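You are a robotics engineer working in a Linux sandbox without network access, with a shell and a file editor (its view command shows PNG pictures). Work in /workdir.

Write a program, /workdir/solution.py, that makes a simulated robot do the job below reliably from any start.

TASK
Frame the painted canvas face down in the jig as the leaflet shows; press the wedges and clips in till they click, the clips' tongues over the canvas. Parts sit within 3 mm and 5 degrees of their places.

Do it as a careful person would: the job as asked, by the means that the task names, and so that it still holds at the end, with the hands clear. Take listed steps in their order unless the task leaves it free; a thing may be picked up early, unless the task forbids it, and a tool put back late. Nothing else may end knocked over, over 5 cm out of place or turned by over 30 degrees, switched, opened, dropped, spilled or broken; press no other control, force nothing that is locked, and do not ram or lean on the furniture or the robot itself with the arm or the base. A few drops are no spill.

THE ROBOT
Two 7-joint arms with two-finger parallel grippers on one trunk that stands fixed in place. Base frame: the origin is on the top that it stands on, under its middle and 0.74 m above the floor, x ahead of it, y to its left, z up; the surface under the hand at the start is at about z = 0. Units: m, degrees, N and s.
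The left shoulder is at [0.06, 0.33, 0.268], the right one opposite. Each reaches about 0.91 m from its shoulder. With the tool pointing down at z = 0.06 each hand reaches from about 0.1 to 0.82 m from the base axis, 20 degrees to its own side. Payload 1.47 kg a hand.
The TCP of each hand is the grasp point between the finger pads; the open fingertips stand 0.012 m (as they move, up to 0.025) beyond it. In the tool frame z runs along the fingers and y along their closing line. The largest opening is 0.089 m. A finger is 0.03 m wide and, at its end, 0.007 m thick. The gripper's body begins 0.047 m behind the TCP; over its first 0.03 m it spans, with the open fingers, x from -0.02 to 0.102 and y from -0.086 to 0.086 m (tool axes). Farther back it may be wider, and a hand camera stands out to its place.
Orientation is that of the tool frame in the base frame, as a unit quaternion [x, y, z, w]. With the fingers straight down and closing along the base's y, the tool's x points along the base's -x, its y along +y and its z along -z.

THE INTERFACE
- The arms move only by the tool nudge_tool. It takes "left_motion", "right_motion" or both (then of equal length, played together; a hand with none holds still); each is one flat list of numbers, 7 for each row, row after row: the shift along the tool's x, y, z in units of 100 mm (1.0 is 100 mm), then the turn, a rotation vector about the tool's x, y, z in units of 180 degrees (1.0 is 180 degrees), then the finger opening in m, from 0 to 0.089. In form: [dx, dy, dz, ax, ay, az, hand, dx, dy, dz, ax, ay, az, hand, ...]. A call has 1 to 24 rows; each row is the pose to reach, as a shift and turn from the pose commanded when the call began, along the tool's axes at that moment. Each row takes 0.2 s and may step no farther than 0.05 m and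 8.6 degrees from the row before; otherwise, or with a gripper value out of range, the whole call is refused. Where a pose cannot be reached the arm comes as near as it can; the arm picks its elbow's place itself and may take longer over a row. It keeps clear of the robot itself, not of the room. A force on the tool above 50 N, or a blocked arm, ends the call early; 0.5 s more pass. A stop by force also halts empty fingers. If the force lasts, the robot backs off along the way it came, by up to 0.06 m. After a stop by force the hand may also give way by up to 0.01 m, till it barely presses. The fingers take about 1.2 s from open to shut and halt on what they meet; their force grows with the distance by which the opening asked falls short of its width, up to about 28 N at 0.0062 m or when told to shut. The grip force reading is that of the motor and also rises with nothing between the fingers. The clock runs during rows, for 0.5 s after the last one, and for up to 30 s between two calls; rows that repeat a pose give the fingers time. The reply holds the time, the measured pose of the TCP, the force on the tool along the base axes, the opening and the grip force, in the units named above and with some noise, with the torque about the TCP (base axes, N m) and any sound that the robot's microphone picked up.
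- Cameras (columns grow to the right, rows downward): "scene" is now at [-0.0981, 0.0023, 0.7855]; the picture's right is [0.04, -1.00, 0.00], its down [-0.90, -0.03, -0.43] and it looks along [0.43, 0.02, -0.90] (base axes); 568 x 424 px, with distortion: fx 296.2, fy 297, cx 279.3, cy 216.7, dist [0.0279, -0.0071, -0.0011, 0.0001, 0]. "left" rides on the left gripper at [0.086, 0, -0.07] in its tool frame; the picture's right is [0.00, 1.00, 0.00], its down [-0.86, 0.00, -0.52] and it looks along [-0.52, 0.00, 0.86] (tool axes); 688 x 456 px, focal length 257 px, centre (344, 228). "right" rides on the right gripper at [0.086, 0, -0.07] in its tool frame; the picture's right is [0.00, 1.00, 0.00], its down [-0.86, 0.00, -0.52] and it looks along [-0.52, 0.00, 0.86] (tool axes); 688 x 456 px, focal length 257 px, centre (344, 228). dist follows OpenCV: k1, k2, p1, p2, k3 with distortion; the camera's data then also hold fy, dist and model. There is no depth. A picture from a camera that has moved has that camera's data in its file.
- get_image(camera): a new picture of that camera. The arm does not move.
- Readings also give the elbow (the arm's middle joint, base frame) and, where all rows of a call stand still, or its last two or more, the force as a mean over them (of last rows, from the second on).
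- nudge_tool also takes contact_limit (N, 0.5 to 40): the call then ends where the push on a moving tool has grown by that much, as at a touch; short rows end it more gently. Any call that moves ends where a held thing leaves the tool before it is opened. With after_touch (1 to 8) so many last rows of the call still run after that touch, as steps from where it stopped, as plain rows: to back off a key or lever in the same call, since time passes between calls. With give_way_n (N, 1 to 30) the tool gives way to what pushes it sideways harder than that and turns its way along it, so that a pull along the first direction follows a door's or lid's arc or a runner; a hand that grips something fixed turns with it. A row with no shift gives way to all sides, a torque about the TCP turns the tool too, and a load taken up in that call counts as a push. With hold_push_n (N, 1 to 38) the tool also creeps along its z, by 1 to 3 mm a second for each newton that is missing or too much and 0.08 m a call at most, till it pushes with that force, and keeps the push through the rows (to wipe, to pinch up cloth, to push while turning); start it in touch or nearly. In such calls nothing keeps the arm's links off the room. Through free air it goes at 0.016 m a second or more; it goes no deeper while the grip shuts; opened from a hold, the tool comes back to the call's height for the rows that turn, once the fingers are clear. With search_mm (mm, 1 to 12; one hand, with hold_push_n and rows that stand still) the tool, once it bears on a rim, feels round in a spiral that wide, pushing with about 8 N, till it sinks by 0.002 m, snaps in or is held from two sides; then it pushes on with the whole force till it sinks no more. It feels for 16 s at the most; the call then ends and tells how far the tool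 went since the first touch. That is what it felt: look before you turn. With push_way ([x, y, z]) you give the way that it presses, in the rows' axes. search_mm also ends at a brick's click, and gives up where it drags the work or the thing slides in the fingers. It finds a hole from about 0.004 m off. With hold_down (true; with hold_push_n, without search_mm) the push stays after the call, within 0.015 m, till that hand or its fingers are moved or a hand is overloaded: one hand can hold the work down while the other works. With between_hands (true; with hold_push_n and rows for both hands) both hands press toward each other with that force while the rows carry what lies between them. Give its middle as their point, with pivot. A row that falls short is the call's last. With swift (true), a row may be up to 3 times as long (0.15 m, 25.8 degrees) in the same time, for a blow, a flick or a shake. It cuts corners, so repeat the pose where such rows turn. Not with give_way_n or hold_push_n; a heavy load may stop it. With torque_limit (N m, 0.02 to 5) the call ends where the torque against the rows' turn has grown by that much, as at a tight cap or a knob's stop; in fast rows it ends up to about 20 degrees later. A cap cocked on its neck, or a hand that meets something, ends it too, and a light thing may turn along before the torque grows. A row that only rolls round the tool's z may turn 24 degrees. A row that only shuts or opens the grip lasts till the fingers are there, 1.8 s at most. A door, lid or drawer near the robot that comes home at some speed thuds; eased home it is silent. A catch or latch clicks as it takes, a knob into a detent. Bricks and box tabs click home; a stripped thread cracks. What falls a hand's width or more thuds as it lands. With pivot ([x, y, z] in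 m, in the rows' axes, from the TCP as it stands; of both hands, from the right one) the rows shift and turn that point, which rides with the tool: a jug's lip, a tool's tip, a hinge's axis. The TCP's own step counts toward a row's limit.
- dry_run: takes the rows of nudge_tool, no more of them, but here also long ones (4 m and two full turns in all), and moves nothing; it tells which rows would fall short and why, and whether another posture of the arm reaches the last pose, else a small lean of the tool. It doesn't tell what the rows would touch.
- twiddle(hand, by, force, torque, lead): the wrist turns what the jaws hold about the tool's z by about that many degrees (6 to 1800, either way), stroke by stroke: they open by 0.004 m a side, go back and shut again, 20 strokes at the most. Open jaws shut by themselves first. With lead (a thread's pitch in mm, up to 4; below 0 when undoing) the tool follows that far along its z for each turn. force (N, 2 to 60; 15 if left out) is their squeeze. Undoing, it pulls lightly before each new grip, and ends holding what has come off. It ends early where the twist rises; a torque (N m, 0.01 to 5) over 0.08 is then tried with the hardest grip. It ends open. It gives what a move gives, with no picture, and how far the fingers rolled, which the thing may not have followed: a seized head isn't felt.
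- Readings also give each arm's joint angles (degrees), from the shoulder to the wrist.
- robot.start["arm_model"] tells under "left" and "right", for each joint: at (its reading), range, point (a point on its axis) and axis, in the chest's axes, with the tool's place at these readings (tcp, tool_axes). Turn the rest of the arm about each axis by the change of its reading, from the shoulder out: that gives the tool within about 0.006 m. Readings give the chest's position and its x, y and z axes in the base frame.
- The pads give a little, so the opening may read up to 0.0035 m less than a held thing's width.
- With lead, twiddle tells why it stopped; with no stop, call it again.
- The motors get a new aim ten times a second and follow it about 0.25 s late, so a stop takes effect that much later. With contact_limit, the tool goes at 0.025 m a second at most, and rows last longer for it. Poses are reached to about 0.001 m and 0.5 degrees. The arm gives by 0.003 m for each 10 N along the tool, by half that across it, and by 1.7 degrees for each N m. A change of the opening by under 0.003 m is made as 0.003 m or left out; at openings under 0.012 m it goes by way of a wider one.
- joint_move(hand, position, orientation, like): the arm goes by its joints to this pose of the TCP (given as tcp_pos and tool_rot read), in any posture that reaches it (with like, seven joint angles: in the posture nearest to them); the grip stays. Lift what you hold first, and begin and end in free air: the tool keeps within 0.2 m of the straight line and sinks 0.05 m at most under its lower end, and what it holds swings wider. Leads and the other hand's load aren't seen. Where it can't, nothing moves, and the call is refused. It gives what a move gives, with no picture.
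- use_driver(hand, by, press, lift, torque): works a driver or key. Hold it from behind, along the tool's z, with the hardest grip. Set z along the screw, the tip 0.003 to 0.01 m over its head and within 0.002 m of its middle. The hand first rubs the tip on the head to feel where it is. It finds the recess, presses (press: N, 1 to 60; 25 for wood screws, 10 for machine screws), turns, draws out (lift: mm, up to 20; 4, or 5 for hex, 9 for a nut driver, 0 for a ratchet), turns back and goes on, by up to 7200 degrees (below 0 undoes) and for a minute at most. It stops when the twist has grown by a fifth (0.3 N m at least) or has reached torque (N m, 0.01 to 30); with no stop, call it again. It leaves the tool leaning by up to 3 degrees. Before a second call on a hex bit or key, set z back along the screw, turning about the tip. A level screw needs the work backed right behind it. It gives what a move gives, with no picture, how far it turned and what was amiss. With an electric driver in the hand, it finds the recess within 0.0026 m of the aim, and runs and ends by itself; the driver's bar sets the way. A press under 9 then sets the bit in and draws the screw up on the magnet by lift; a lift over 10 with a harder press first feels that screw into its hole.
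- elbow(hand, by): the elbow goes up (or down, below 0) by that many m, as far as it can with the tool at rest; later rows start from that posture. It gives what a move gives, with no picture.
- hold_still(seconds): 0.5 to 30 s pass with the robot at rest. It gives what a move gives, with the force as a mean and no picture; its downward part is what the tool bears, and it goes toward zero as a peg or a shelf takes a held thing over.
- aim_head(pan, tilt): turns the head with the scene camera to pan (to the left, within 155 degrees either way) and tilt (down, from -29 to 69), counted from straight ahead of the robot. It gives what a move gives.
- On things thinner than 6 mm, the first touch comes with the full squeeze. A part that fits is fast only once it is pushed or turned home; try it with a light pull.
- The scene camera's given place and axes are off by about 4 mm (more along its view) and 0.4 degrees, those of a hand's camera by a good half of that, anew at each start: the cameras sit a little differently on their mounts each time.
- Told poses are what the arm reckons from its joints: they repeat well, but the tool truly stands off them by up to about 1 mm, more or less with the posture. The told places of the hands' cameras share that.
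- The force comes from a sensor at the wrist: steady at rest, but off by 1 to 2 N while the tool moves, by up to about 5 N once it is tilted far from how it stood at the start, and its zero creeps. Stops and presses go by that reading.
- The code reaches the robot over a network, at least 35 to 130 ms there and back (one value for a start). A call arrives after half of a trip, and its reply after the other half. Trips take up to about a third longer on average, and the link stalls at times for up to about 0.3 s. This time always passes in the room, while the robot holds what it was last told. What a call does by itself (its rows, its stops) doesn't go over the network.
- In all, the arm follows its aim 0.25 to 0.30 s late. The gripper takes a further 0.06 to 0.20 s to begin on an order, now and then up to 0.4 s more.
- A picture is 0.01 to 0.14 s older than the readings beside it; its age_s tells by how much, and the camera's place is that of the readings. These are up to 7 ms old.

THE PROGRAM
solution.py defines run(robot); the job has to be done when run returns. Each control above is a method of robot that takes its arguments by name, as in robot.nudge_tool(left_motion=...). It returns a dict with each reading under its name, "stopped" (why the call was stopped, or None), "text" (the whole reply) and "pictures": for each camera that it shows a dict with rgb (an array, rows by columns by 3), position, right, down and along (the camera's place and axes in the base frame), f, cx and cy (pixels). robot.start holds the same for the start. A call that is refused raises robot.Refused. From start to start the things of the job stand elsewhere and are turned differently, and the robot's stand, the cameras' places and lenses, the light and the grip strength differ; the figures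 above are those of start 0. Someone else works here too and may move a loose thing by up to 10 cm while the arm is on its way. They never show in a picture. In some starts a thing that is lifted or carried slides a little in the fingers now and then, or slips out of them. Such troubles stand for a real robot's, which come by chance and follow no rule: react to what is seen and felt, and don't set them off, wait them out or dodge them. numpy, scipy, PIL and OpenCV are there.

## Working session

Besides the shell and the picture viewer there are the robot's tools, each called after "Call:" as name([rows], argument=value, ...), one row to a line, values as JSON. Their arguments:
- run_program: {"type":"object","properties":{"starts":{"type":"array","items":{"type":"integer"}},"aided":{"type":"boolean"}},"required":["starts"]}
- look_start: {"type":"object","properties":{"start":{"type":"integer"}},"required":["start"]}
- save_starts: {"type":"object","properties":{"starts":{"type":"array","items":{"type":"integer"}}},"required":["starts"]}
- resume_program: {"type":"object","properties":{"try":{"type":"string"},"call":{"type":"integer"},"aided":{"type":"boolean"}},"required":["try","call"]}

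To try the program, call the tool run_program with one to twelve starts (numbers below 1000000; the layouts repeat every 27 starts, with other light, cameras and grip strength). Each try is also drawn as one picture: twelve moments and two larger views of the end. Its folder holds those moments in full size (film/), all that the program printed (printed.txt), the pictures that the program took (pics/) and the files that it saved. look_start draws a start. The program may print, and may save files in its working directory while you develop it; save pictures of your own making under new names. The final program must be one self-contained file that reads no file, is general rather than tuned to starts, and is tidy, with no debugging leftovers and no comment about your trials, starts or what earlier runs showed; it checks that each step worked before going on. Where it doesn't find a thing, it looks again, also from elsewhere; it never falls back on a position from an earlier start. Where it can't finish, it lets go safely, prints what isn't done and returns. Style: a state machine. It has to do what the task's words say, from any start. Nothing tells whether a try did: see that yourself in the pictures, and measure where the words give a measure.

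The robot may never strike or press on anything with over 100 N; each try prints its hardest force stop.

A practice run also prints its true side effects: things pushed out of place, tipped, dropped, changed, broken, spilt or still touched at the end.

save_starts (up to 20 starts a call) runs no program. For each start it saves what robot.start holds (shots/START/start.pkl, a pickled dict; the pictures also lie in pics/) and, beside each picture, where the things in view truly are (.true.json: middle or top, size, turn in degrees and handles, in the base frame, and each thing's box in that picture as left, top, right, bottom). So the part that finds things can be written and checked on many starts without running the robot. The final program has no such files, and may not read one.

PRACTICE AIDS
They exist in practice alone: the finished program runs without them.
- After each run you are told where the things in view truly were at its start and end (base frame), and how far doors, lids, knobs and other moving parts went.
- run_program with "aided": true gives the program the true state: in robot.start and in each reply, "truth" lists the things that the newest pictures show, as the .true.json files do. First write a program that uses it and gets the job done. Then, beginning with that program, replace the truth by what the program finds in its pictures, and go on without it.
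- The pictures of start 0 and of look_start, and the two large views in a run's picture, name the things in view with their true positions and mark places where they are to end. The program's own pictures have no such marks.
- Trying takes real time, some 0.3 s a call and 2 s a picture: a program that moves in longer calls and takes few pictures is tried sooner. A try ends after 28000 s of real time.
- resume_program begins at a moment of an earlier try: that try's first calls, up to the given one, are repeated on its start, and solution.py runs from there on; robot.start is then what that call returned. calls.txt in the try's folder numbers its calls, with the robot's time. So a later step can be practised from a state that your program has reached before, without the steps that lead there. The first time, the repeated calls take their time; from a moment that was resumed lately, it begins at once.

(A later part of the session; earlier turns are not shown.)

View /workdir/pics/a.png

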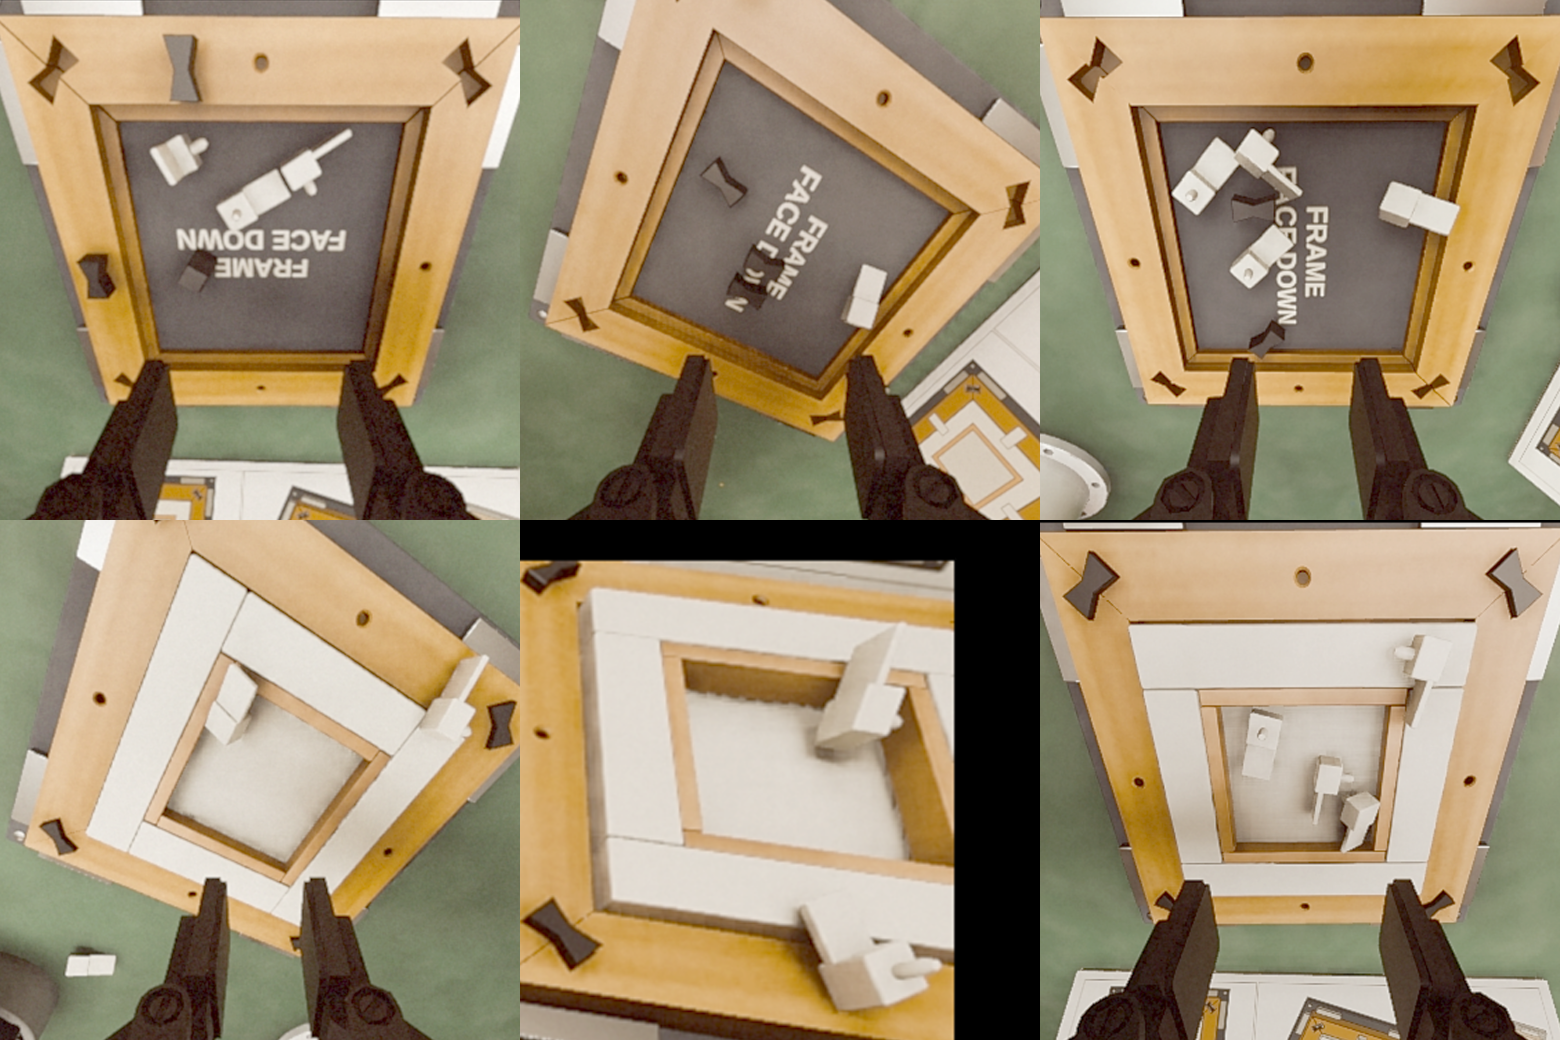

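```bash
cd /workdir; ls; wc -l src/*.py; cat src/a_geom.py src/b_shapes.py
```

```text
dev
pics
runs
shots
solution.py
src
src_v1
src_v2
src_v3
src_v4
start0
   212 src/a_geom.py
   136 src/b_shapes.py
   294 src/c_vision.py
   156 src/d_arm.py
   489 src/e_scene.py
   344 src/f_plan.py
   470 src/g_job.py
     5 src/h_run.py
    28 src/t_data.py
    91 src/t_log.py
    37 src/t_survey.py
     1 src/t_x.py
    24 src/t_y.py
  2287 total
"""Frame the painted canvas face down in the jig: mouldings, wedges, canvas, clips.

Lengths are in mm, angles in degrees unless noted, and poses are 4x4 matrices in the base frame.
Everything is found with the two hand cameras, by fitting the edges of solid models to their
pictures. The job itself is the state machine in the class Job, at the end of the file.
"""
import contextlib
import functools
import heapq
import itertools
import math
from dataclasses import dataclass

import cv2
import numpy as np
from numpy.lib.stride_tricks import sliding_window_view
from scipy.spatial import ConvexHull
from scipy.spatial.transform import Rotation

X, Y, Z = np.eye(3)


class Trouble(Exception):
    """A step did not go as planned; the job lets go, looks again and tries anew."""


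# ------------------------------------------------------------------ rigid motions

def make_pose(rotation, position):
    pose = np.eye(4)
    pose[:3, :3], pose[:3, 3] = rotation, position
    return pose


def shift(x=0.0, y=0.0, z=0.0):
    return make_pose(np.eye(3), (x, y, z))


def turn(axis, degrees):
    return twist(np.r_[0.0, 0.0, 0.0, np.asarray(axis, float) * math.radians(degrees)])


def twist(six):
    """The pose given by a shift and a rotation vector in radians."""
    return make_pose(cv2.Rodrigues(np.array(six[3:], float))[0], six[:3])


def untwist(pose):
    return np.r_[pose[:3, 3], Rotation.from_matrix(pose[:3, :3]).as_rotvec()]


def inverse(pose):
    return make_pose(pose[:3, :3].T, -pose[:3, :3].T @ pose[:3, 3])


def apply(pose, points):
    return np.asarray(points, float) @ pose[:3, :3].T + pose[:3, 3]


def apply_many(poses, points):
    return points @ poses[:, :3, :3].transpose(0, 2, 1) + poses[:, None, :3, 3]


def unit(vectors):
    return vectors / np.maximum(np.linalg.norm(vectors, axis=-1, keepdims=True), 1e-12)


def align(source, target):
    """The shortest turn that takes one unit vector to another."""
    axis = np.cross(source, target)
    if np.linalg.norm(axis) < 1e-9:
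        axis = np.cross(source, Y if abs(source[1]) < 0.9 else X)
    return turn(unit(axis), math.degrees(math.acos(np.clip(source @ target, -1.0, 1.0))))


def mean_pose(poses):
    """The mean of poses that lie close together."""
    return poses[0] @ twist(np.mean([untwist(inverse(poses[0]) @ pose) for pose in poses], axis=0))


def apart(first, second):
    """The distance and the angle between two poses."""
    gap = untwist(inverse(first) @ second)
    return np.linalg.norm(gap[:3]), math.degrees(np.linalg.norm(gap[3:]))


# ------------------------------------------------------------------ convex solids

def prism(outline, bottom, top, top_outline=None):
    top_outline = outline if top_outline is None else top_outline
    return np.array([(*p, bottom) for p in outline] + [(*p, top) for p in top_outline], float)


def box(*ranges):
    """Every combination of the given coordinates."""
    return np.stack(np.meshgrid(*ranges, indexing='ij'), axis=-1).reshape(-1, len(ranges)).astype(float)


def circle(radius, x=0.0, y=0.0, sides=12):
    angles = (np.arange(sides) + 0.5) * 2 * np.pi / sides
    return np.c_[x + radius * np.cos(angles), y + radius * np.sin(angles)]


def loop(outline, z):
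    """The segments of a closed level line."""
    corners = np.c_[np.asarray(outline, float), np.full(len(outline), z)]
    return list(zip(corners, np.roll(corners, -1, axis=0)))


class Solids:
    """Convex solids, kept as one list of bounding planes and the place where each solid begins."""

    def __init__(self, faces):
        self.faces = list(faces)
        self.planes = np.concatenate(self.faces)
        self.starts = np.cumsum([0] + [len(planes) for planes in self.faces[:-1]])

    @classmethod
    def around(cls, corner_sets):
        return cls(np.unique(ConvexHull(c).equations.round(6) + 0.0, axis=0) for c in corner_sets)

    @classmethod
    def joined(cls, groups):
        return cls(planes for group in groups for planes in group.faces)

    def moved(self, pose):
        back = inverse(pose)
        return Solids(planes @ back for planes in self.faces)

    def distance(self, points):
        """A lower bound for each point's distance from the solids, negative inside them."""
        heights = self.planes[:, :3] @ points.reshape(-1, 3).T + self.planes[:, 3:]
        return np.maximum.reduceat(heights, self.starts).min(axis=0).reshape(points.shape[:-1])

    def hide(self, points, eye, skin=0.03):
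        """Whether a solid, shrunk by skin, lies between each point and the eye."""
        depth = -(self.planes[:, :3] @ points.T + self.planes[:, 3:] + skin)
        slope = self.planes[:, :3] @ (eye - points).T
        share = depth / np.where(np.abs(slope) < 1e-9, 1e-9, slope)
        enter = np.maximum.reduceat(np.where(slope <= -1e-9, share, 0.0), self.starts)
        leave = np.minimum.reduceat(np.where(slope > -1e-9, share, 1.0), self.starts)
        return (np.minimum(leave, 1.0) > np.maximum(enter, 0.0)).any(axis=0)


class Shape:
    """A union of convex solids with sample points along its edges and over its faces."""

    def __init__(self, corner_sets, step, lines=(), coarse=None):
        self.corner_sets = [np.asarray(corners, float) for corners in corner_sets]
        self.corners, self.step, self.lines = np.concatenate(self.corner_sets), step, lines
        self.middle = (self.corners.min(axis=0) + self.corners.max(axis=0)) / 2
        self.radius = np.linalg.norm(self.corners - self.middle, axis=1).max()
        self.solids = Solids.around(self.corner_sets)
        self.coarse = self.solids if coarse is None else Solids.around(coarse)
        hulls = [ConvexHull(corners) for corners in self.corner_sets]
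        self._sample_edges(hulls, lines, step)
        self._sample_faces(hulls, 1.5 * step)

    def squeezed(self, pose, share):
        """This shape at a pose, squeezed along y to a share of its width."""
        corner_sets, lines = ([apply(pose, points) * (1, share, 1) for points in group]
                              for group in (self.corner_sets, self.lines))
        return Shape(corner_sets, self.step, lines)

    def edges_seen(self, eye, every=1):
        """The edge points that an eye sees, and which of them lie where the surface turns away."""
        facing = (self.sides[:, ::every] * (eye - self.points[::every])).sum(axis=2) > 0
        outline = facing[0] != facing[1]
        seen = outline | ~self.rounded[::every]
        seen[seen] = ~self.solids.hide(self.points[::every][seen], eye)
        return np.flatnonzero(seen) * every, outline[seen]

    def _sample_edges(self, hulls, lines, step):
        edges = [(a, b, np.zeros(3), np.zeros(3)) for a, b in lines]
        for hull in hulls:
            normals = hull.equations[:, :3]
            for i, neighbours in enumerate(hull.neighbors):
                for j in neighbours:
                    if j > i and normals[i] @ normals[j] < 0.9999:
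                        a, b = hull.points[np.intersect1d(hull.simplices[i], hull.simplices[j])]
                        edges.append((a, b, normals[i], normals[j]))
        rows = []
        for a, b, first, second in edges:
            length = np.linalg.norm(b - a)
            count = max(int(length / step), int(length > 0.7))
            rows += [(a + (b - a) * (k + 0.5) / count, (b - a) / length, first, second)
                     for k in range(count)]
        points, tangents, first, second = np.array(rows).transpose(1, 0, 2)
        # Where solids only join, exactly half or all of a small ring around the edge is inside.
        u = unit(np.cross(tangents, (0.31, 0.53, 0.79)))
        v = np.cross(tangents, u)
        ring = np.array([points + 0.1 * (c * u + s * v) for c, s in circle(1.0, sides=36)])
        inside = (self.solids.distance(ring) < 0).sum(axis=0)
        real = ((np.abs(inside - 18) > 1) & (inside < 35)) | ~first.any(axis=1)
        self.points, self.tangents = points[real], tangents[real]
        self.sides = np.stack([first[real], second[real]])
        self.rounded = (self.sides[0] * self.sides[1]).sum(axis=1) > 0.8

    def _sample_faces(self, hulls, step):
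        random = np.random.default_rng(0)
        points, normals = [], []
        for hull in hulls:
            for triangle, plane in zip(hull.points[hull.simplices], hull.equations):
                area = np.linalg.norm(np.cross(*(triangle[1:] - triangle[0]))) / 2
                count = int(area / step ** 2 + random.random())
                points.append(random.dirichlet(np.ones(3), count) @ triangle)
                normals.append(np.tile(plane[:3], (count, 1)))
        points, normals = np.concatenate(points), np.concatenate(normals)
        outside = self.solids.distance(points + 0.1 * normals) > 0
        self.skin, self.skin_normals = points[outside], normals[outside]


# ------------------------------------------------------------------ the things of the job

PLATE_TOP, STOP_TOP = 12.0, 19.1
FRAME_HALF, BACK_WIDTH, BACK_TOP, LIP_TOP = 107.0, 30.0, 17.25, 7.0
POCKET_ALONG, POCKET_FLOOR, HOLE_INSET = 25.5, 7.3, 15.0
WEDGE_HEIGHT, PIN_LENGTH, CLIP_TOP = 15.0, 8.0, 12.0
CANVAS_HALF, CANVAS_OPENING, CANVAS_DEPTH, PAD_TOP = 75.6, 42.5, 17.0, 4.0
BLOCK_TOP, BLOCK_HOLES = 14.0, (-77.5, -26.0, 26.0, 77.5)
QUARTERS = [turn(Z, 90 * k) for k in range(4)]


def jig_shape():
    """A plate with two stops on each side; the origin is under its middle."""
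    plate = box((-123.6, 123.6), (-123.6, 123.6), (0, PLATE_TOP))
    section = [(107.4, PLATE_TOP), (120.5, PLATE_TOP), (120.5, STOP_TOP), (109, STOP_TOP), (107.4, 16.3)]
    stops = [apply(quarter, [(x, side * y, z) for x, z in section for y in (50, 99.7)])
             for quarter in QUARTERS for side in (-1, 1)]
    return Shape([plate] + stops, 4.0)


def moulding_shape():
    """Back up and rebate toward +y; the origin is under the middle of the outer edge."""
    def mitred(width):
        return [(s * (FRAME_HALF - y), y) for s in (-1, 1) for y in (0, width)]

    def from_corner(along, deep):
        return np.array([FRAME_HALF - (along + deep) / 2 ** 0.5, (along - deep) / 2 ** 0.5])

    near_neck, far_neck = (from_corner(POCKET_ALONG + s * 3.25, 0) for s in (-1, 1))
    near_end, far_end = (from_corner(POCKET_ALONG + s * 6.2, 11.25) for s in (-1, 1))
    foot, inner, mirror = np.array([near_end[0], 0]), mitred(BACK_WIDTH)[3], np.array([-1, 1])
    tip = np.array([(FRAME_HALF, 0), near_neck, near_end, foot])
    bands = [np.array([foot, near_end, far_end]), np.array([far_end, far_neck, inner])]
    tops = [tip, tip * mirror] + [np.r_[band, band * mirror] for band in bands]
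    lower = [prism(mitred(37), 0, LIP_TOP), prism(mitred(BACK_WIDTH), LIP_TOP, POCKET_FLOOR)]
    return Shape(lower + [prism(top, POCKET_FLOOR, BACK_TOP) for top in tops], 2.0,
                 lines=loop(circle(3.3, 0, HOLE_INSET, 16), BACK_TOP),
                 coarse=[lower[0], prism(mitred(BACK_WIDTH), LIP_TOP, BACK_TOP)])


def wedge_shape():
    """A bow tie along x with a bevelled foot; the origin is under its waist."""
    outline = np.array([(0, -2.9), (0, 2.9), (10.85, -5.8), (10.85, 5.8)])
    foot = np.array([(0, -1.9), (0, 1.9), (9.8, -4.5), (9.8, 4.5)])
    half = np.r_[prism(outline, 2.7, WEDGE_HEIGHT), np.c_[foot, np.zeros(4)]]
    halves = [half, half * (-1, 1, 1)]
    return Shape(halves, 1.0, coarse=[np.concatenate(halves)])


def canvas_shape():
    """Face down; the origin is in the middle of the painted face."""
    outer, inner = CANVAS_HALF, CANVAS_OPENING
    bar = prism([(outer, -outer), (outer, outer), (inner, inner), (inner, -inner)], 4.5, CANVAS_DEPTH)
    return Shape([box((-outer, outer), (-outer, outer), (0, 4.5))] + [apply(q, bar) for q in QUARTERS],
                 3.0, lines=loop(circle(50.3 * 2 ** 0.5, sides=4), CANVAS_DEPTH))


def clip_shape():
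    """Tongue along +x and pin down; the origin is at the root of the pin."""
    body, tongue = box((-8, 8), (-8, 8), (0, CLIP_TOP)), box((8, 28), (-8, 8), (7.5, 10.4))
    pin = np.r_[prism(circle(2.3), -6, 0), prism(circle(1.0), -PIN_LENGTH, -6)]
    return Shape([body, tongue, pin], 1.0, coarse=[body, tongue, box((-2, 2), (-2, 2), (-PIN_LENGTH, 0))])


def block_shape():
    """A bar along x with four holes that hold clips upright."""
    holes = [line for x in BLOCK_HOLES for line in loop(circle(3.8, x, sides=16), BLOCK_TOP)]
    return Shape([box((-99.4, 99.4), (-19.5, 19.5), (0, BLOCK_TOP))], 3.0, lines=holes)


def leaflet_shape():
    """A board that leans back toward +x on a prop; the origin is in the middle of its foot."""
    board = [(x + thick, y, z) for x, z in ((0, 0), (147, 264)) for y in (-211, 211) for thick in (0, 3)]
    return Shape([board], 10.0, coarse=[board + [(200, y, 0) for y in (-211, 211)]])


SHAPES = {'jig': jig_shape(), 'moulding': moulding_shape(), 'wedge': wedge_shape(),
          'canvas': canvas_shape(), 'clip': clip_shape(), 'block': block_shape(),
          'leaflet': leaflet_shape(), 'pad': Shape([box((-87.5, 87.5), (-87.5, 87.5), (0, PAD_TOP))], 6.0)}
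SYMMETRIES = {'jig': QUARTERS, 'canvas': QUARTERS, 'pad': QUARTERS,
              'wedge': QUARTERS[::2], 'block': QUARTERS[::2]}


def likenesses(kind, pose):
    """All poses in which a thing of this kind looks the same as in the given one."""
    return [pose @ symmetry for symmetry in SYMMETRIES.get(kind, QUARTERS[:1])]


def nearest_likeness(kind, pose, reference):
    return max(likenesses(kind, pose), key=lambda p: np.trace(p[:3, :3].T @ reference[:3, :3]))


# ------------------------------------------------------------------ the hand, in the tool frame

WIDEST, FINGER_HALF, FINGER_THICK, PAD_LENGTH = 89.0, 15.0, 7.3, 37.0


def tip_reach(opening):
    """How far the fingertips stand beyond the TCP; the fingers swing on parallel links."""
    return math.sqrt(55.0 ** 2 - (opening / 2 - 9.0) ** 2) - 30.0


def finger_corners(opening):
    """The tip, pad, knuckle and links of both fingers, each as the corners of a convex solid."""
    gap, tip, wide = opening / 2, tip_reach(opening), (-FINGER_HALF, FINGER_HALF)
    pieces = [box(wide, (gap, gap + FINGER_THICK), (tip - 18, tip)),
              box(wide, (gap, gap + 12), (tip - PAD_LENGTH, tip - 17)),
              box((-12, 12), (gap + 2, gap + 17), (tip - 50, tip - PAD_LENGTH)),
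              np.r_[box((-12, 12), (gap + 2, gap + 17), (tip - 48,)),
                    box((-12, 12), (12, 62 + gap / 4), (-53, -70))]]
    return [piece * (1, side, 1) for piece in pieces for side in (-1, 1)]


def grid_over(corners, step):
    """Points over the faces of the box that holds these corners."""
    low, high = corners.min(axis=0), corners.max(axis=0)
    points = box(*[np.linspace(a, b, int((b - a) / step) + 2) for a, b in zip(low, high)])
    return points[((points == low) | (points == high)).any(axis=1)]


HAND_BODY = np.concatenate([grid_over(box((-20, 102), (-48, 48), (-77, -47)), 25),
                            grid_over(box((-38, 104), (-48, 48), (-150, -77)), 35),
                            grid_over(box((-38, 38), (-64, 64), (-140, -77)), 35),
                            grid_over(box((-57, -38), (-19, 19), (-140, -81)), 20)])


@functools.lru_cache(maxsize=200)
def hand_points(opening, step):
    """Points over the whole hand, at most step apart on the fingertips."""
    pieces = finger_corners(opening)
    links = [piece[:4] + share * (piece[4::2] - piece[:4]) for piece in pieces[6:] for share in (0.5, 1)]
    return np.concatenate([grid_over(piece, step) for piece in pieces[:2]]
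                          + [grid_over(piece, 2.5 * step) for piece in pieces[2:6]]
                          + pieces[6:] + links + [HAND_BODY])
```

```bash
cd /workdir; cat src/c_vision.py
```

```text
# ------------------------------------------------------------------ pictures and edge fitting

BODY_ROW = 408      # the gripper's body fills the picture from about this row down
MAT_COLOUR = np.array([0.82, 1.0, 0.71])


def camera_pose(picture):
    axes = np.c_[picture['right'], picture['down'], picture['along']]
    return make_pose(Rotation.from_matrix(axes).as_matrix(), 1000 * np.asarray(picture['position']))


def ramp(values, low, high):
    return np.clip((values - low) / (high - low), 0, 1)


def white_balance(rgb):
    """The gains that take a camera's colour cast out, judged by the lighter half of the green mat."""
    pixels = cv2.blur(rgb.astype(np.float32), (5, 5))[::4, ::4].reshape(-1, 3) + 1
    red, green, blue = pixels.T
    mat = pixels[(green > 1.12 * np.sqrt(red * blue)) & (green > 0.93 * red) & (green > 25)]
    if len(mat) < 0.03 * len(pixels):
        return np.ones(3, np.float32)
    colour = np.median(mat[mat[:, 1] >= np.median(mat[:, 1])], axis=0)
    return (MAT_COLOUR * colour[1] / colour).astype(np.float32)


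def colour_shares(rgb):
    """For each pixel, how much it looks like the green mat, like wood, white or dark, and how it stands out."""
    red, green, blue = np.moveaxis(cv2.GaussianBlur(rgb, (0, 0), 0.6), 2, 0)
    light = (red + green + blue) / 3
    mat = ramp((green - (red + blue) / 2) / (light + 10), 0.06, 0.15) * ramp(green / (red + 1), 0.75, 0.85)
    mat_light = np.median(light[mat > 0.9]) if (mat > 0.9).mean() > 0.03 else 65.0
    wood = (1 - mat) * ramp((red - blue) / (red + blue + 20), 0.15, 0.23) * ramp(light / mat_light, 0.6, 0.9)
    white = (1 - mat - wood) * ramp(light / min(mat_light, 100), 1.4, 1.9)
    usual = cv2.medianBlur(cv2.resize(light, None, fx=0.2, fy=0.2).clip(0, 255).astype(np.uint8), 21)
    relative = light / (cv2.resize(usual, light.shape[::-1]) + 1.0)
    return {'mat': mat, 'wood': wood, 'white': white, 'dark': 1 - mat - wood - white,
            'lighter': np.maximum(white, ramp(relative, 0.9, 1.15)), 'darker': (1 - white) * ramp(relative, 1.45, 1.1)}


def sample_image(image, pixels):
    """Bilinear samples of an image at a two-dimensional array of (column, row) pairs."""
    return cv2.remap(image, pixels.astype(np.float32), None, cv2.INTER_LINEAR,
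                     borderMode=cv2.BORDER_REPLICATE)


class View:
    """One picture of a hand camera, with the place from which it was taken."""

    def __init__(self, arm, picture):
        self.arm, self.opening = arm, arm.width
        self.told = make_pose(camera_pose(picture)[:3, :3] @ arm.mount[:3, :3].T, arm.pose[:3, 3] + arm.error)
        self.focal, self.centre = picture['f'], np.array([picture['cx'], picture['cy']]) - 0.5
        self.rgb = picture['rgb']
        self.size = self.rgb.shape[:2]
        self.soft = cv2.GaussianBlur(np.sqrt(self.rgb.astype(np.float32) + 4), (0, 0), 0.6)
        self.grain = float(np.median(np.linalg.norm(np.diff(self.soft[:BODY_ROW:3], axis=1), axis=2)))
        self.colours = colour_shares(self.rgb * arm.gains)
        self.slopes = self._slopes()
        self.mat, self.plain = self._plain_regions()
        self.mask_hand()

    @property
    def tool(self):
        return shift(*-self.arm.error) @ self.told

    @property
    def camera(self):
        return self.tool @ self.arm.mount @ self.arm.correction

    @property
    def eye(self):
        return self.camera[:3, 3]

    def _slopes(self):
        """The change of colour along the rows and along the columns, in units of its usual size."""
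        blurred = cv2.GaussianBlur(self.soft, (0, 0), 0.8)
        slopes = np.array([cv2.Sobel(blurred, -1, 1, 0), cv2.Sobel(blurred, -1, 0, 1)])
        return slopes / (np.median(np.sqrt((slopes[:, :BODY_ROW:2, ::2] ** 2).sum(axis=(0, 3)))) + 0.07)

    def _plain_regions(self):
        """Which pixels show the mat, also in shadow, and which lie on any wide surface without edges."""
        calm = ((self.slopes ** 2).sum(axis=(0, 3)) < 2.2 ** 2).astype(np.uint8)
        labels = cv2.connectedComponents(cv2.erode(calm, np.ones((3, 3), np.uint8)), connectivity=4)[1]
        rays = (np.indices(self.size)[::-1].reshape(2, -1).T - self.centre) / self.focal
        depths = (self.eye[2] - 15) / np.maximum(-rays @ self.camera[2, :2] - self.camera[2, 2], 0.2)
        wide = np.bincount(labels.ravel(), (depths / self.focal) ** 2) > 900
        green = np.bincount(labels.ravel(), self.colours['mat'].ravel() - 0.4) > 0
        grown = [cv2.dilate((chosen[labels] & (labels > 0)).astype(np.uint8), np.ones((5, 5), np.uint8))
                 for chosen in (green, wide)]
        return [np.maximum(region, self.colours['mat']) for region in grown]

    def mask_hand(self):
        """Mark the pixels that show neither the hand nor the picture's border."""
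        hand = self.silhouette(finger_corners(self.opening), self.tool, self.arm.slack)
        hand[BODY_ROW:], hand[:3], hand[:, :3], hand[:, -3:] = True, True, True, True
        self.free = ~hand

    def project(self, points):
        """The pixels of these points and their depths."""
        local = apply(inverse(self.camera), points)
        return self.centre + self.focal * local[..., :2] / np.maximum(local[..., 2:], 5.0), local[..., 2]

    def ground(self, pixel, height):
        """The point at this height that a pixel shows."""
        ray = self.camera[:3, :3] @ np.r_[(np.asarray(pixel) - self.centre) / self.focal, 1.0]
        return self.eye + ray * (height - self.eye[2]) / min(ray[2], -0.05)

    def at(self, image, pixels):
        """The nearest values of a picture-sized array."""
        column, row = np.moveaxis(np.rint(pixels).astype(int), -1, 0)
        return image[row.clip(0, self.size[0] - 1), column.clip(0, self.size[1] - 1)]

    def shows(self, points, screens=()):
        """Whether these points are in the picture, with neither the hand nor a screen before them."""
        pixels, depth = self.project(points)
        shown = (depth > 20) & self.at(self.free, pixels)
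        for solids in screens:
            shown[shown] = ~solids.hide(points[shown], self.eye)
        return shown

    def silhouette(self, corner_sets, pose, grow=0):
        """The pixels that these solids cover, widened by grow pixels."""
        mask = np.zeros(self.size, np.uint8)
        for corners in corner_sets:
            pixels, depth = self.project(apply(pose, corners))
            if depth.max() > 20:
                outline = cv2.convexHull(np.rint(pixels * 16).astype(np.int32))
                cv2.fillConvexPoly(mask, outline, 1, shift=4)
        return cv2.dilate(mask, np.ones((2 * grow + 1,) * 2, np.uint8)) > 0

    def find_edges(self, pixels, normals, reach):
        """The offset along each normal to the most likely edge within reach, and that edge's weight."""
        offsets = np.arange(-reach - 1, reach + 1.01, 0.5)
        across = pixels[:, None] + offsets[:, None] * normals[:, None]
        along = normals[:, None, ::-1] * (-1.5, 1.5)
        profile = sum(sample_image(self.soft, across + k * along) for k in (-1, 0, 1)) / 3
        slope = np.linalg.norm(profile[:, 2:] - profile[:, :-2], axis=2)
        offsets, middle = offsets[2:-2], slope[:, 1:-1]
        peaks = (middle >= slope[:, :-2]) & (middle > slope[:, 2:])
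        liking = peaks * np.sqrt(np.maximum(middle - self.grain, 0)) * np.exp(-(offsets / reach) ** 2)
        best, rows = liking.argmax(axis=1), np.arange(len(pixels))
        before, peak, after = (slope[rows, best + k] for k in range(3))
        fine = np.clip((before - after) / np.minimum(before - 2 * peak + after, -1e-6), -1, 1)
        weight = np.clip((peak - 1.5 * self.grain - 0.05) / 0.7, 0, 1) * (liking.max(axis=1) > 0)
        return offsets[best] + 0.25 * fine, weight


@dataclass
class Edges:
    """Model edge points matched in one picture; gains are pixels across the edge for each mm."""
    points: np.ndarray
    gains: np.ndarray
    offsets: np.ndarray
    strengths: np.ndarray   # how clear an edge was found
    lengths: np.ndarray     # how little each bit of edge is foreshortened
    outline: np.ndarray     # whether each lies where the surface turns away from the camera

    @property
    def weights(self):
        return self.strengths * self.lengths

    @property
    def counts(self):
        """How much each point has to say on whether the model is there."""
        return self.lengths * np.where(self.outline, 1.0, 0.3)

    def support(self, tolerance):
        return np.minimum(4 * self.strengths, 1) * np.exp(-(self.offsets / tolerance) ** 2)

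    def jacobian(self, frame):
        """How the edges move in the picture when the model shifts and turns in this frame."""
        moments = np.cross(self.points - frame[:3, 3], self.gains)
        return np.c_[self.gains @ frame[:3, :3], moments @ frame[:3, :3]]


def match_edges(view, shape, pose, reach, screens=()):
    camera = view.camera
    seen, outline = shape.edges_seen(apply(inverse(pose), camera[:3, 3]))
    used = view.shows(apply(pose, shape.points[seen]), screens)
    points, tangents = apply(pose, shape.points[seen[used]]), shape.tangents[seen[used]] @ pose[:3, :3].T
    if not len(points):
        return Edges(points, points, *np.zeros((4, 0)))
    pixels, depth = view.project(points)
    along = view.project(points + 0.1 * tangents)[0] - pixels
    normals = unit(along)[:, ::-1] * (-1, 1)
    gains = np.c_[normals * view.focal, -(normals * (pixels - view.centre)).sum(axis=1)] / depth[:, None]
    lengths = np.minimum(np.linalg.norm(along, axis=1) * depth / (0.1 * view.focal), 1)
    return Edges(points, gains @ camera[:3, :3].T, *view.find_edges(pixels, normals, reach), lengths, outline[used])


def robust_step(jacobian, offsets, weights, spread, moved, scale):
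    """A least-squares step that ignores stray edges and keeps to a prior with the given spread."""
    prior, step = (0.7 / spread) ** 2, np.zeros(len(spread))
    for widening in (3, 1.5, 1, 1):
        trust = weights / (1 + ((offsets - jacobian @ step) / (widening * scale)) ** 2) ** 2
        step = np.linalg.solve(jacobian.T @ (jacobian * trust[:, None]) + np.diag(prior),
                               jacobian.T @ (trust * offsets) - prior * moved)
    return step


def spread_of(shifts, turns):
    return np.maximum(np.r_[shifts, np.radians(turns)], 1e-6)


LYING = spread_of((10, 10, 0), (0, 0, 15))
FLOATING = spread_of((10, 10, 6), (0, 0, 15))
TUMBLED = spread_of((10, 10, 5), (10, 10, 15))
SETTLED = spread_of((0.5, 0.5, 0), (0, 0, 0.4))
STEADY = spread_of((1, 0.1, 0.1), (0.1, 0.1, 0.1))
SLID = spread_of((4, 0.1, 1.5), (0.1, 0.3, 0.1))
SWUNG = spread_of((4, 0, 1.5), (0, 5, 0))


def edge_step(found, jacobians, spread, moved, reach):
    return robust_step(np.concatenate(jacobians), np.concatenate([edges.offsets for edges in found]),
                       np.concatenate([edges.weights for edges in found]), spread, moved, reach / 3)


def fit_pose(shape, pose, views, spread=LYING, reaches=(5, 4, 3, 2, 2), screens=(), axes=np.eye(3)):
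    """Move a model onto its edges in the pictures; spread is its freedom along and about the axes."""
    moved = np.zeros(6)
    for reach in reaches:
        frame = make_pose(axes, apply(pose, shape.middle))
        found = [match_edges(view, shape, pose, reach, screens) for view in views]
        step = edge_step(found, [edges.jacobian(frame) for edges in found], spread, moved, reach)
        pose, moved = frame @ twist(step) @ inverse(frame) @ pose, moved + step
    return pose


def edge_support(shape, pose, view, screens=()):
    """The share of a model's edges that a picture bears out, for the worst of three directions."""
    edges = match_edges(view, shape, pose, 3, screens)
    support, bearing = edges.support(1.5), (unit(edges.gains) @ pose[:3, :3]) ** 2 * edges.counts[:, None]
    slack = 0.01 * bearing.sum() + 1e-6
    return ((support @ bearing + slack * support.sum() / max(len(support), 1)) / (bearing.sum(axis=0) + slack)).min()


def mean_support(shape, pose, view, screens=()):
    """The share of a model's edges that a picture bears out closely."""
    edges = match_edges(view, shape, pose, 3, screens)
    return edges.support(1.2) @ edges.counts / (edges.counts.sum() + 1)


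def fit_held(shape, held, view):
    """The pose of a part in the tool frame; it counts as slid or turned only on clear evidence."""
    tool, small = view.tool, shape.radius < 50
    best = fit_pose(shape, tool @ held, [view], STEADY if small else SWUNG, axes=tool[:3, :3])
    support = mean_support(shape, best, view)
    pitches = (0, -8, 8, -16, 16) if small else (0, -5, 5, -10, 10)
    for across, along, pitch in itertools.product((0, -5, 5), (0, 5), pitches) if support < 0.75 else ():
        slid = tool @ shift(across, 0, along + 18) @ turn(Y, pitch) @ shift(z=-18) @ held
        pose = fit_pose(shape, slid, [view], SLID if small else SWUNG, (8, 6, 4, 3, 2, 2), axes=tool[:3, :3])
        rival = mean_support(shape, pose, view) - 0.1 - 0.1 * small * (pitch != 0)
        if rival > support:
            best, support = pose, rival
    if small:       # a picture hardly tells how far away a small part is
        ray, expected = (apply(pose, shape.middle) - view.eye for pose in (best, tool @ held))
        best = shift(*unit(ray) * np.linalg.norm(expected) - ray) @ best
    return inverse(tool) @ best, support


def has_shifted(shape, pose, view):
    """Whether a large part between the open fingers lies elsewhere along them than it should."""
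    along = unit(np.cross(view.tool[:3, 1], Z))
    poses = [fit_pose(shape, shift(*way * along) @ pose, [view], reaches=(8, 6, 4, 3, 2))
             for way in range(-96, 97, 12)]
    best = max(poses, key=lambda each: mean_support(shape, each, view) - 0.05 * (apart(each, pose)[0] > 5))
    return apart(best, pose)[0] > 5


def fit_mount(arm, jig_pose, views, moved):
    """Fit the jig and the camera's place on its mount together, from a first guess of how both are off."""
    spread = np.r_[LYING, spread_of((3, 3, 4), (0.4, 0.4, 0.4))]
    jig_pose, arm.correction = jig_pose @ twist(moved[:6]), twist(moved[6:])
    for reach in (10, 8, 6, 4, 3, 2, 2):
        found = [match_edges(view, SHAPES['jig'], jig_pose, reach) for view in views]
        jacobians = [np.c_[edges.jacobian(jig_pose), -edges.jacobian(view.camera)] for edges, view in zip(found, views)]
        step = edge_step(found, jacobians, spread, moved, reach)
        jig_pose, arm.correction, moved = jig_pose @ twist(step[:6]), arm.correction @ twist(step[6:]), moved + step
    return sum(mean_support(SHAPES['jig'], jig_pose, view) for view in views), moved, jig_pose


def calibrate(arm, jig_pose, views):
    """Find how a hand camera truly sits on its mount from pictures of the jig; gives the jig's pose."""
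    best = fit_mount(arm, jig_pose, views, np.zeros(12))
    # The jig has parallel edges close together, so that a fit may catch on the wrong ones.
    for (index, size), sign in itertools.product(((5, 0.02), (6, 4), (7, 4), (8, 4)), (-1, 1)):
        rival = fit_mount(arm, jig_pose, views, best[1] + sign * size * np.eye(12)[index])
        best = max(best, rival, key=lambda fit: fit[0])
    arm.correction = twist(best[1][6:])
    return best[2]
```

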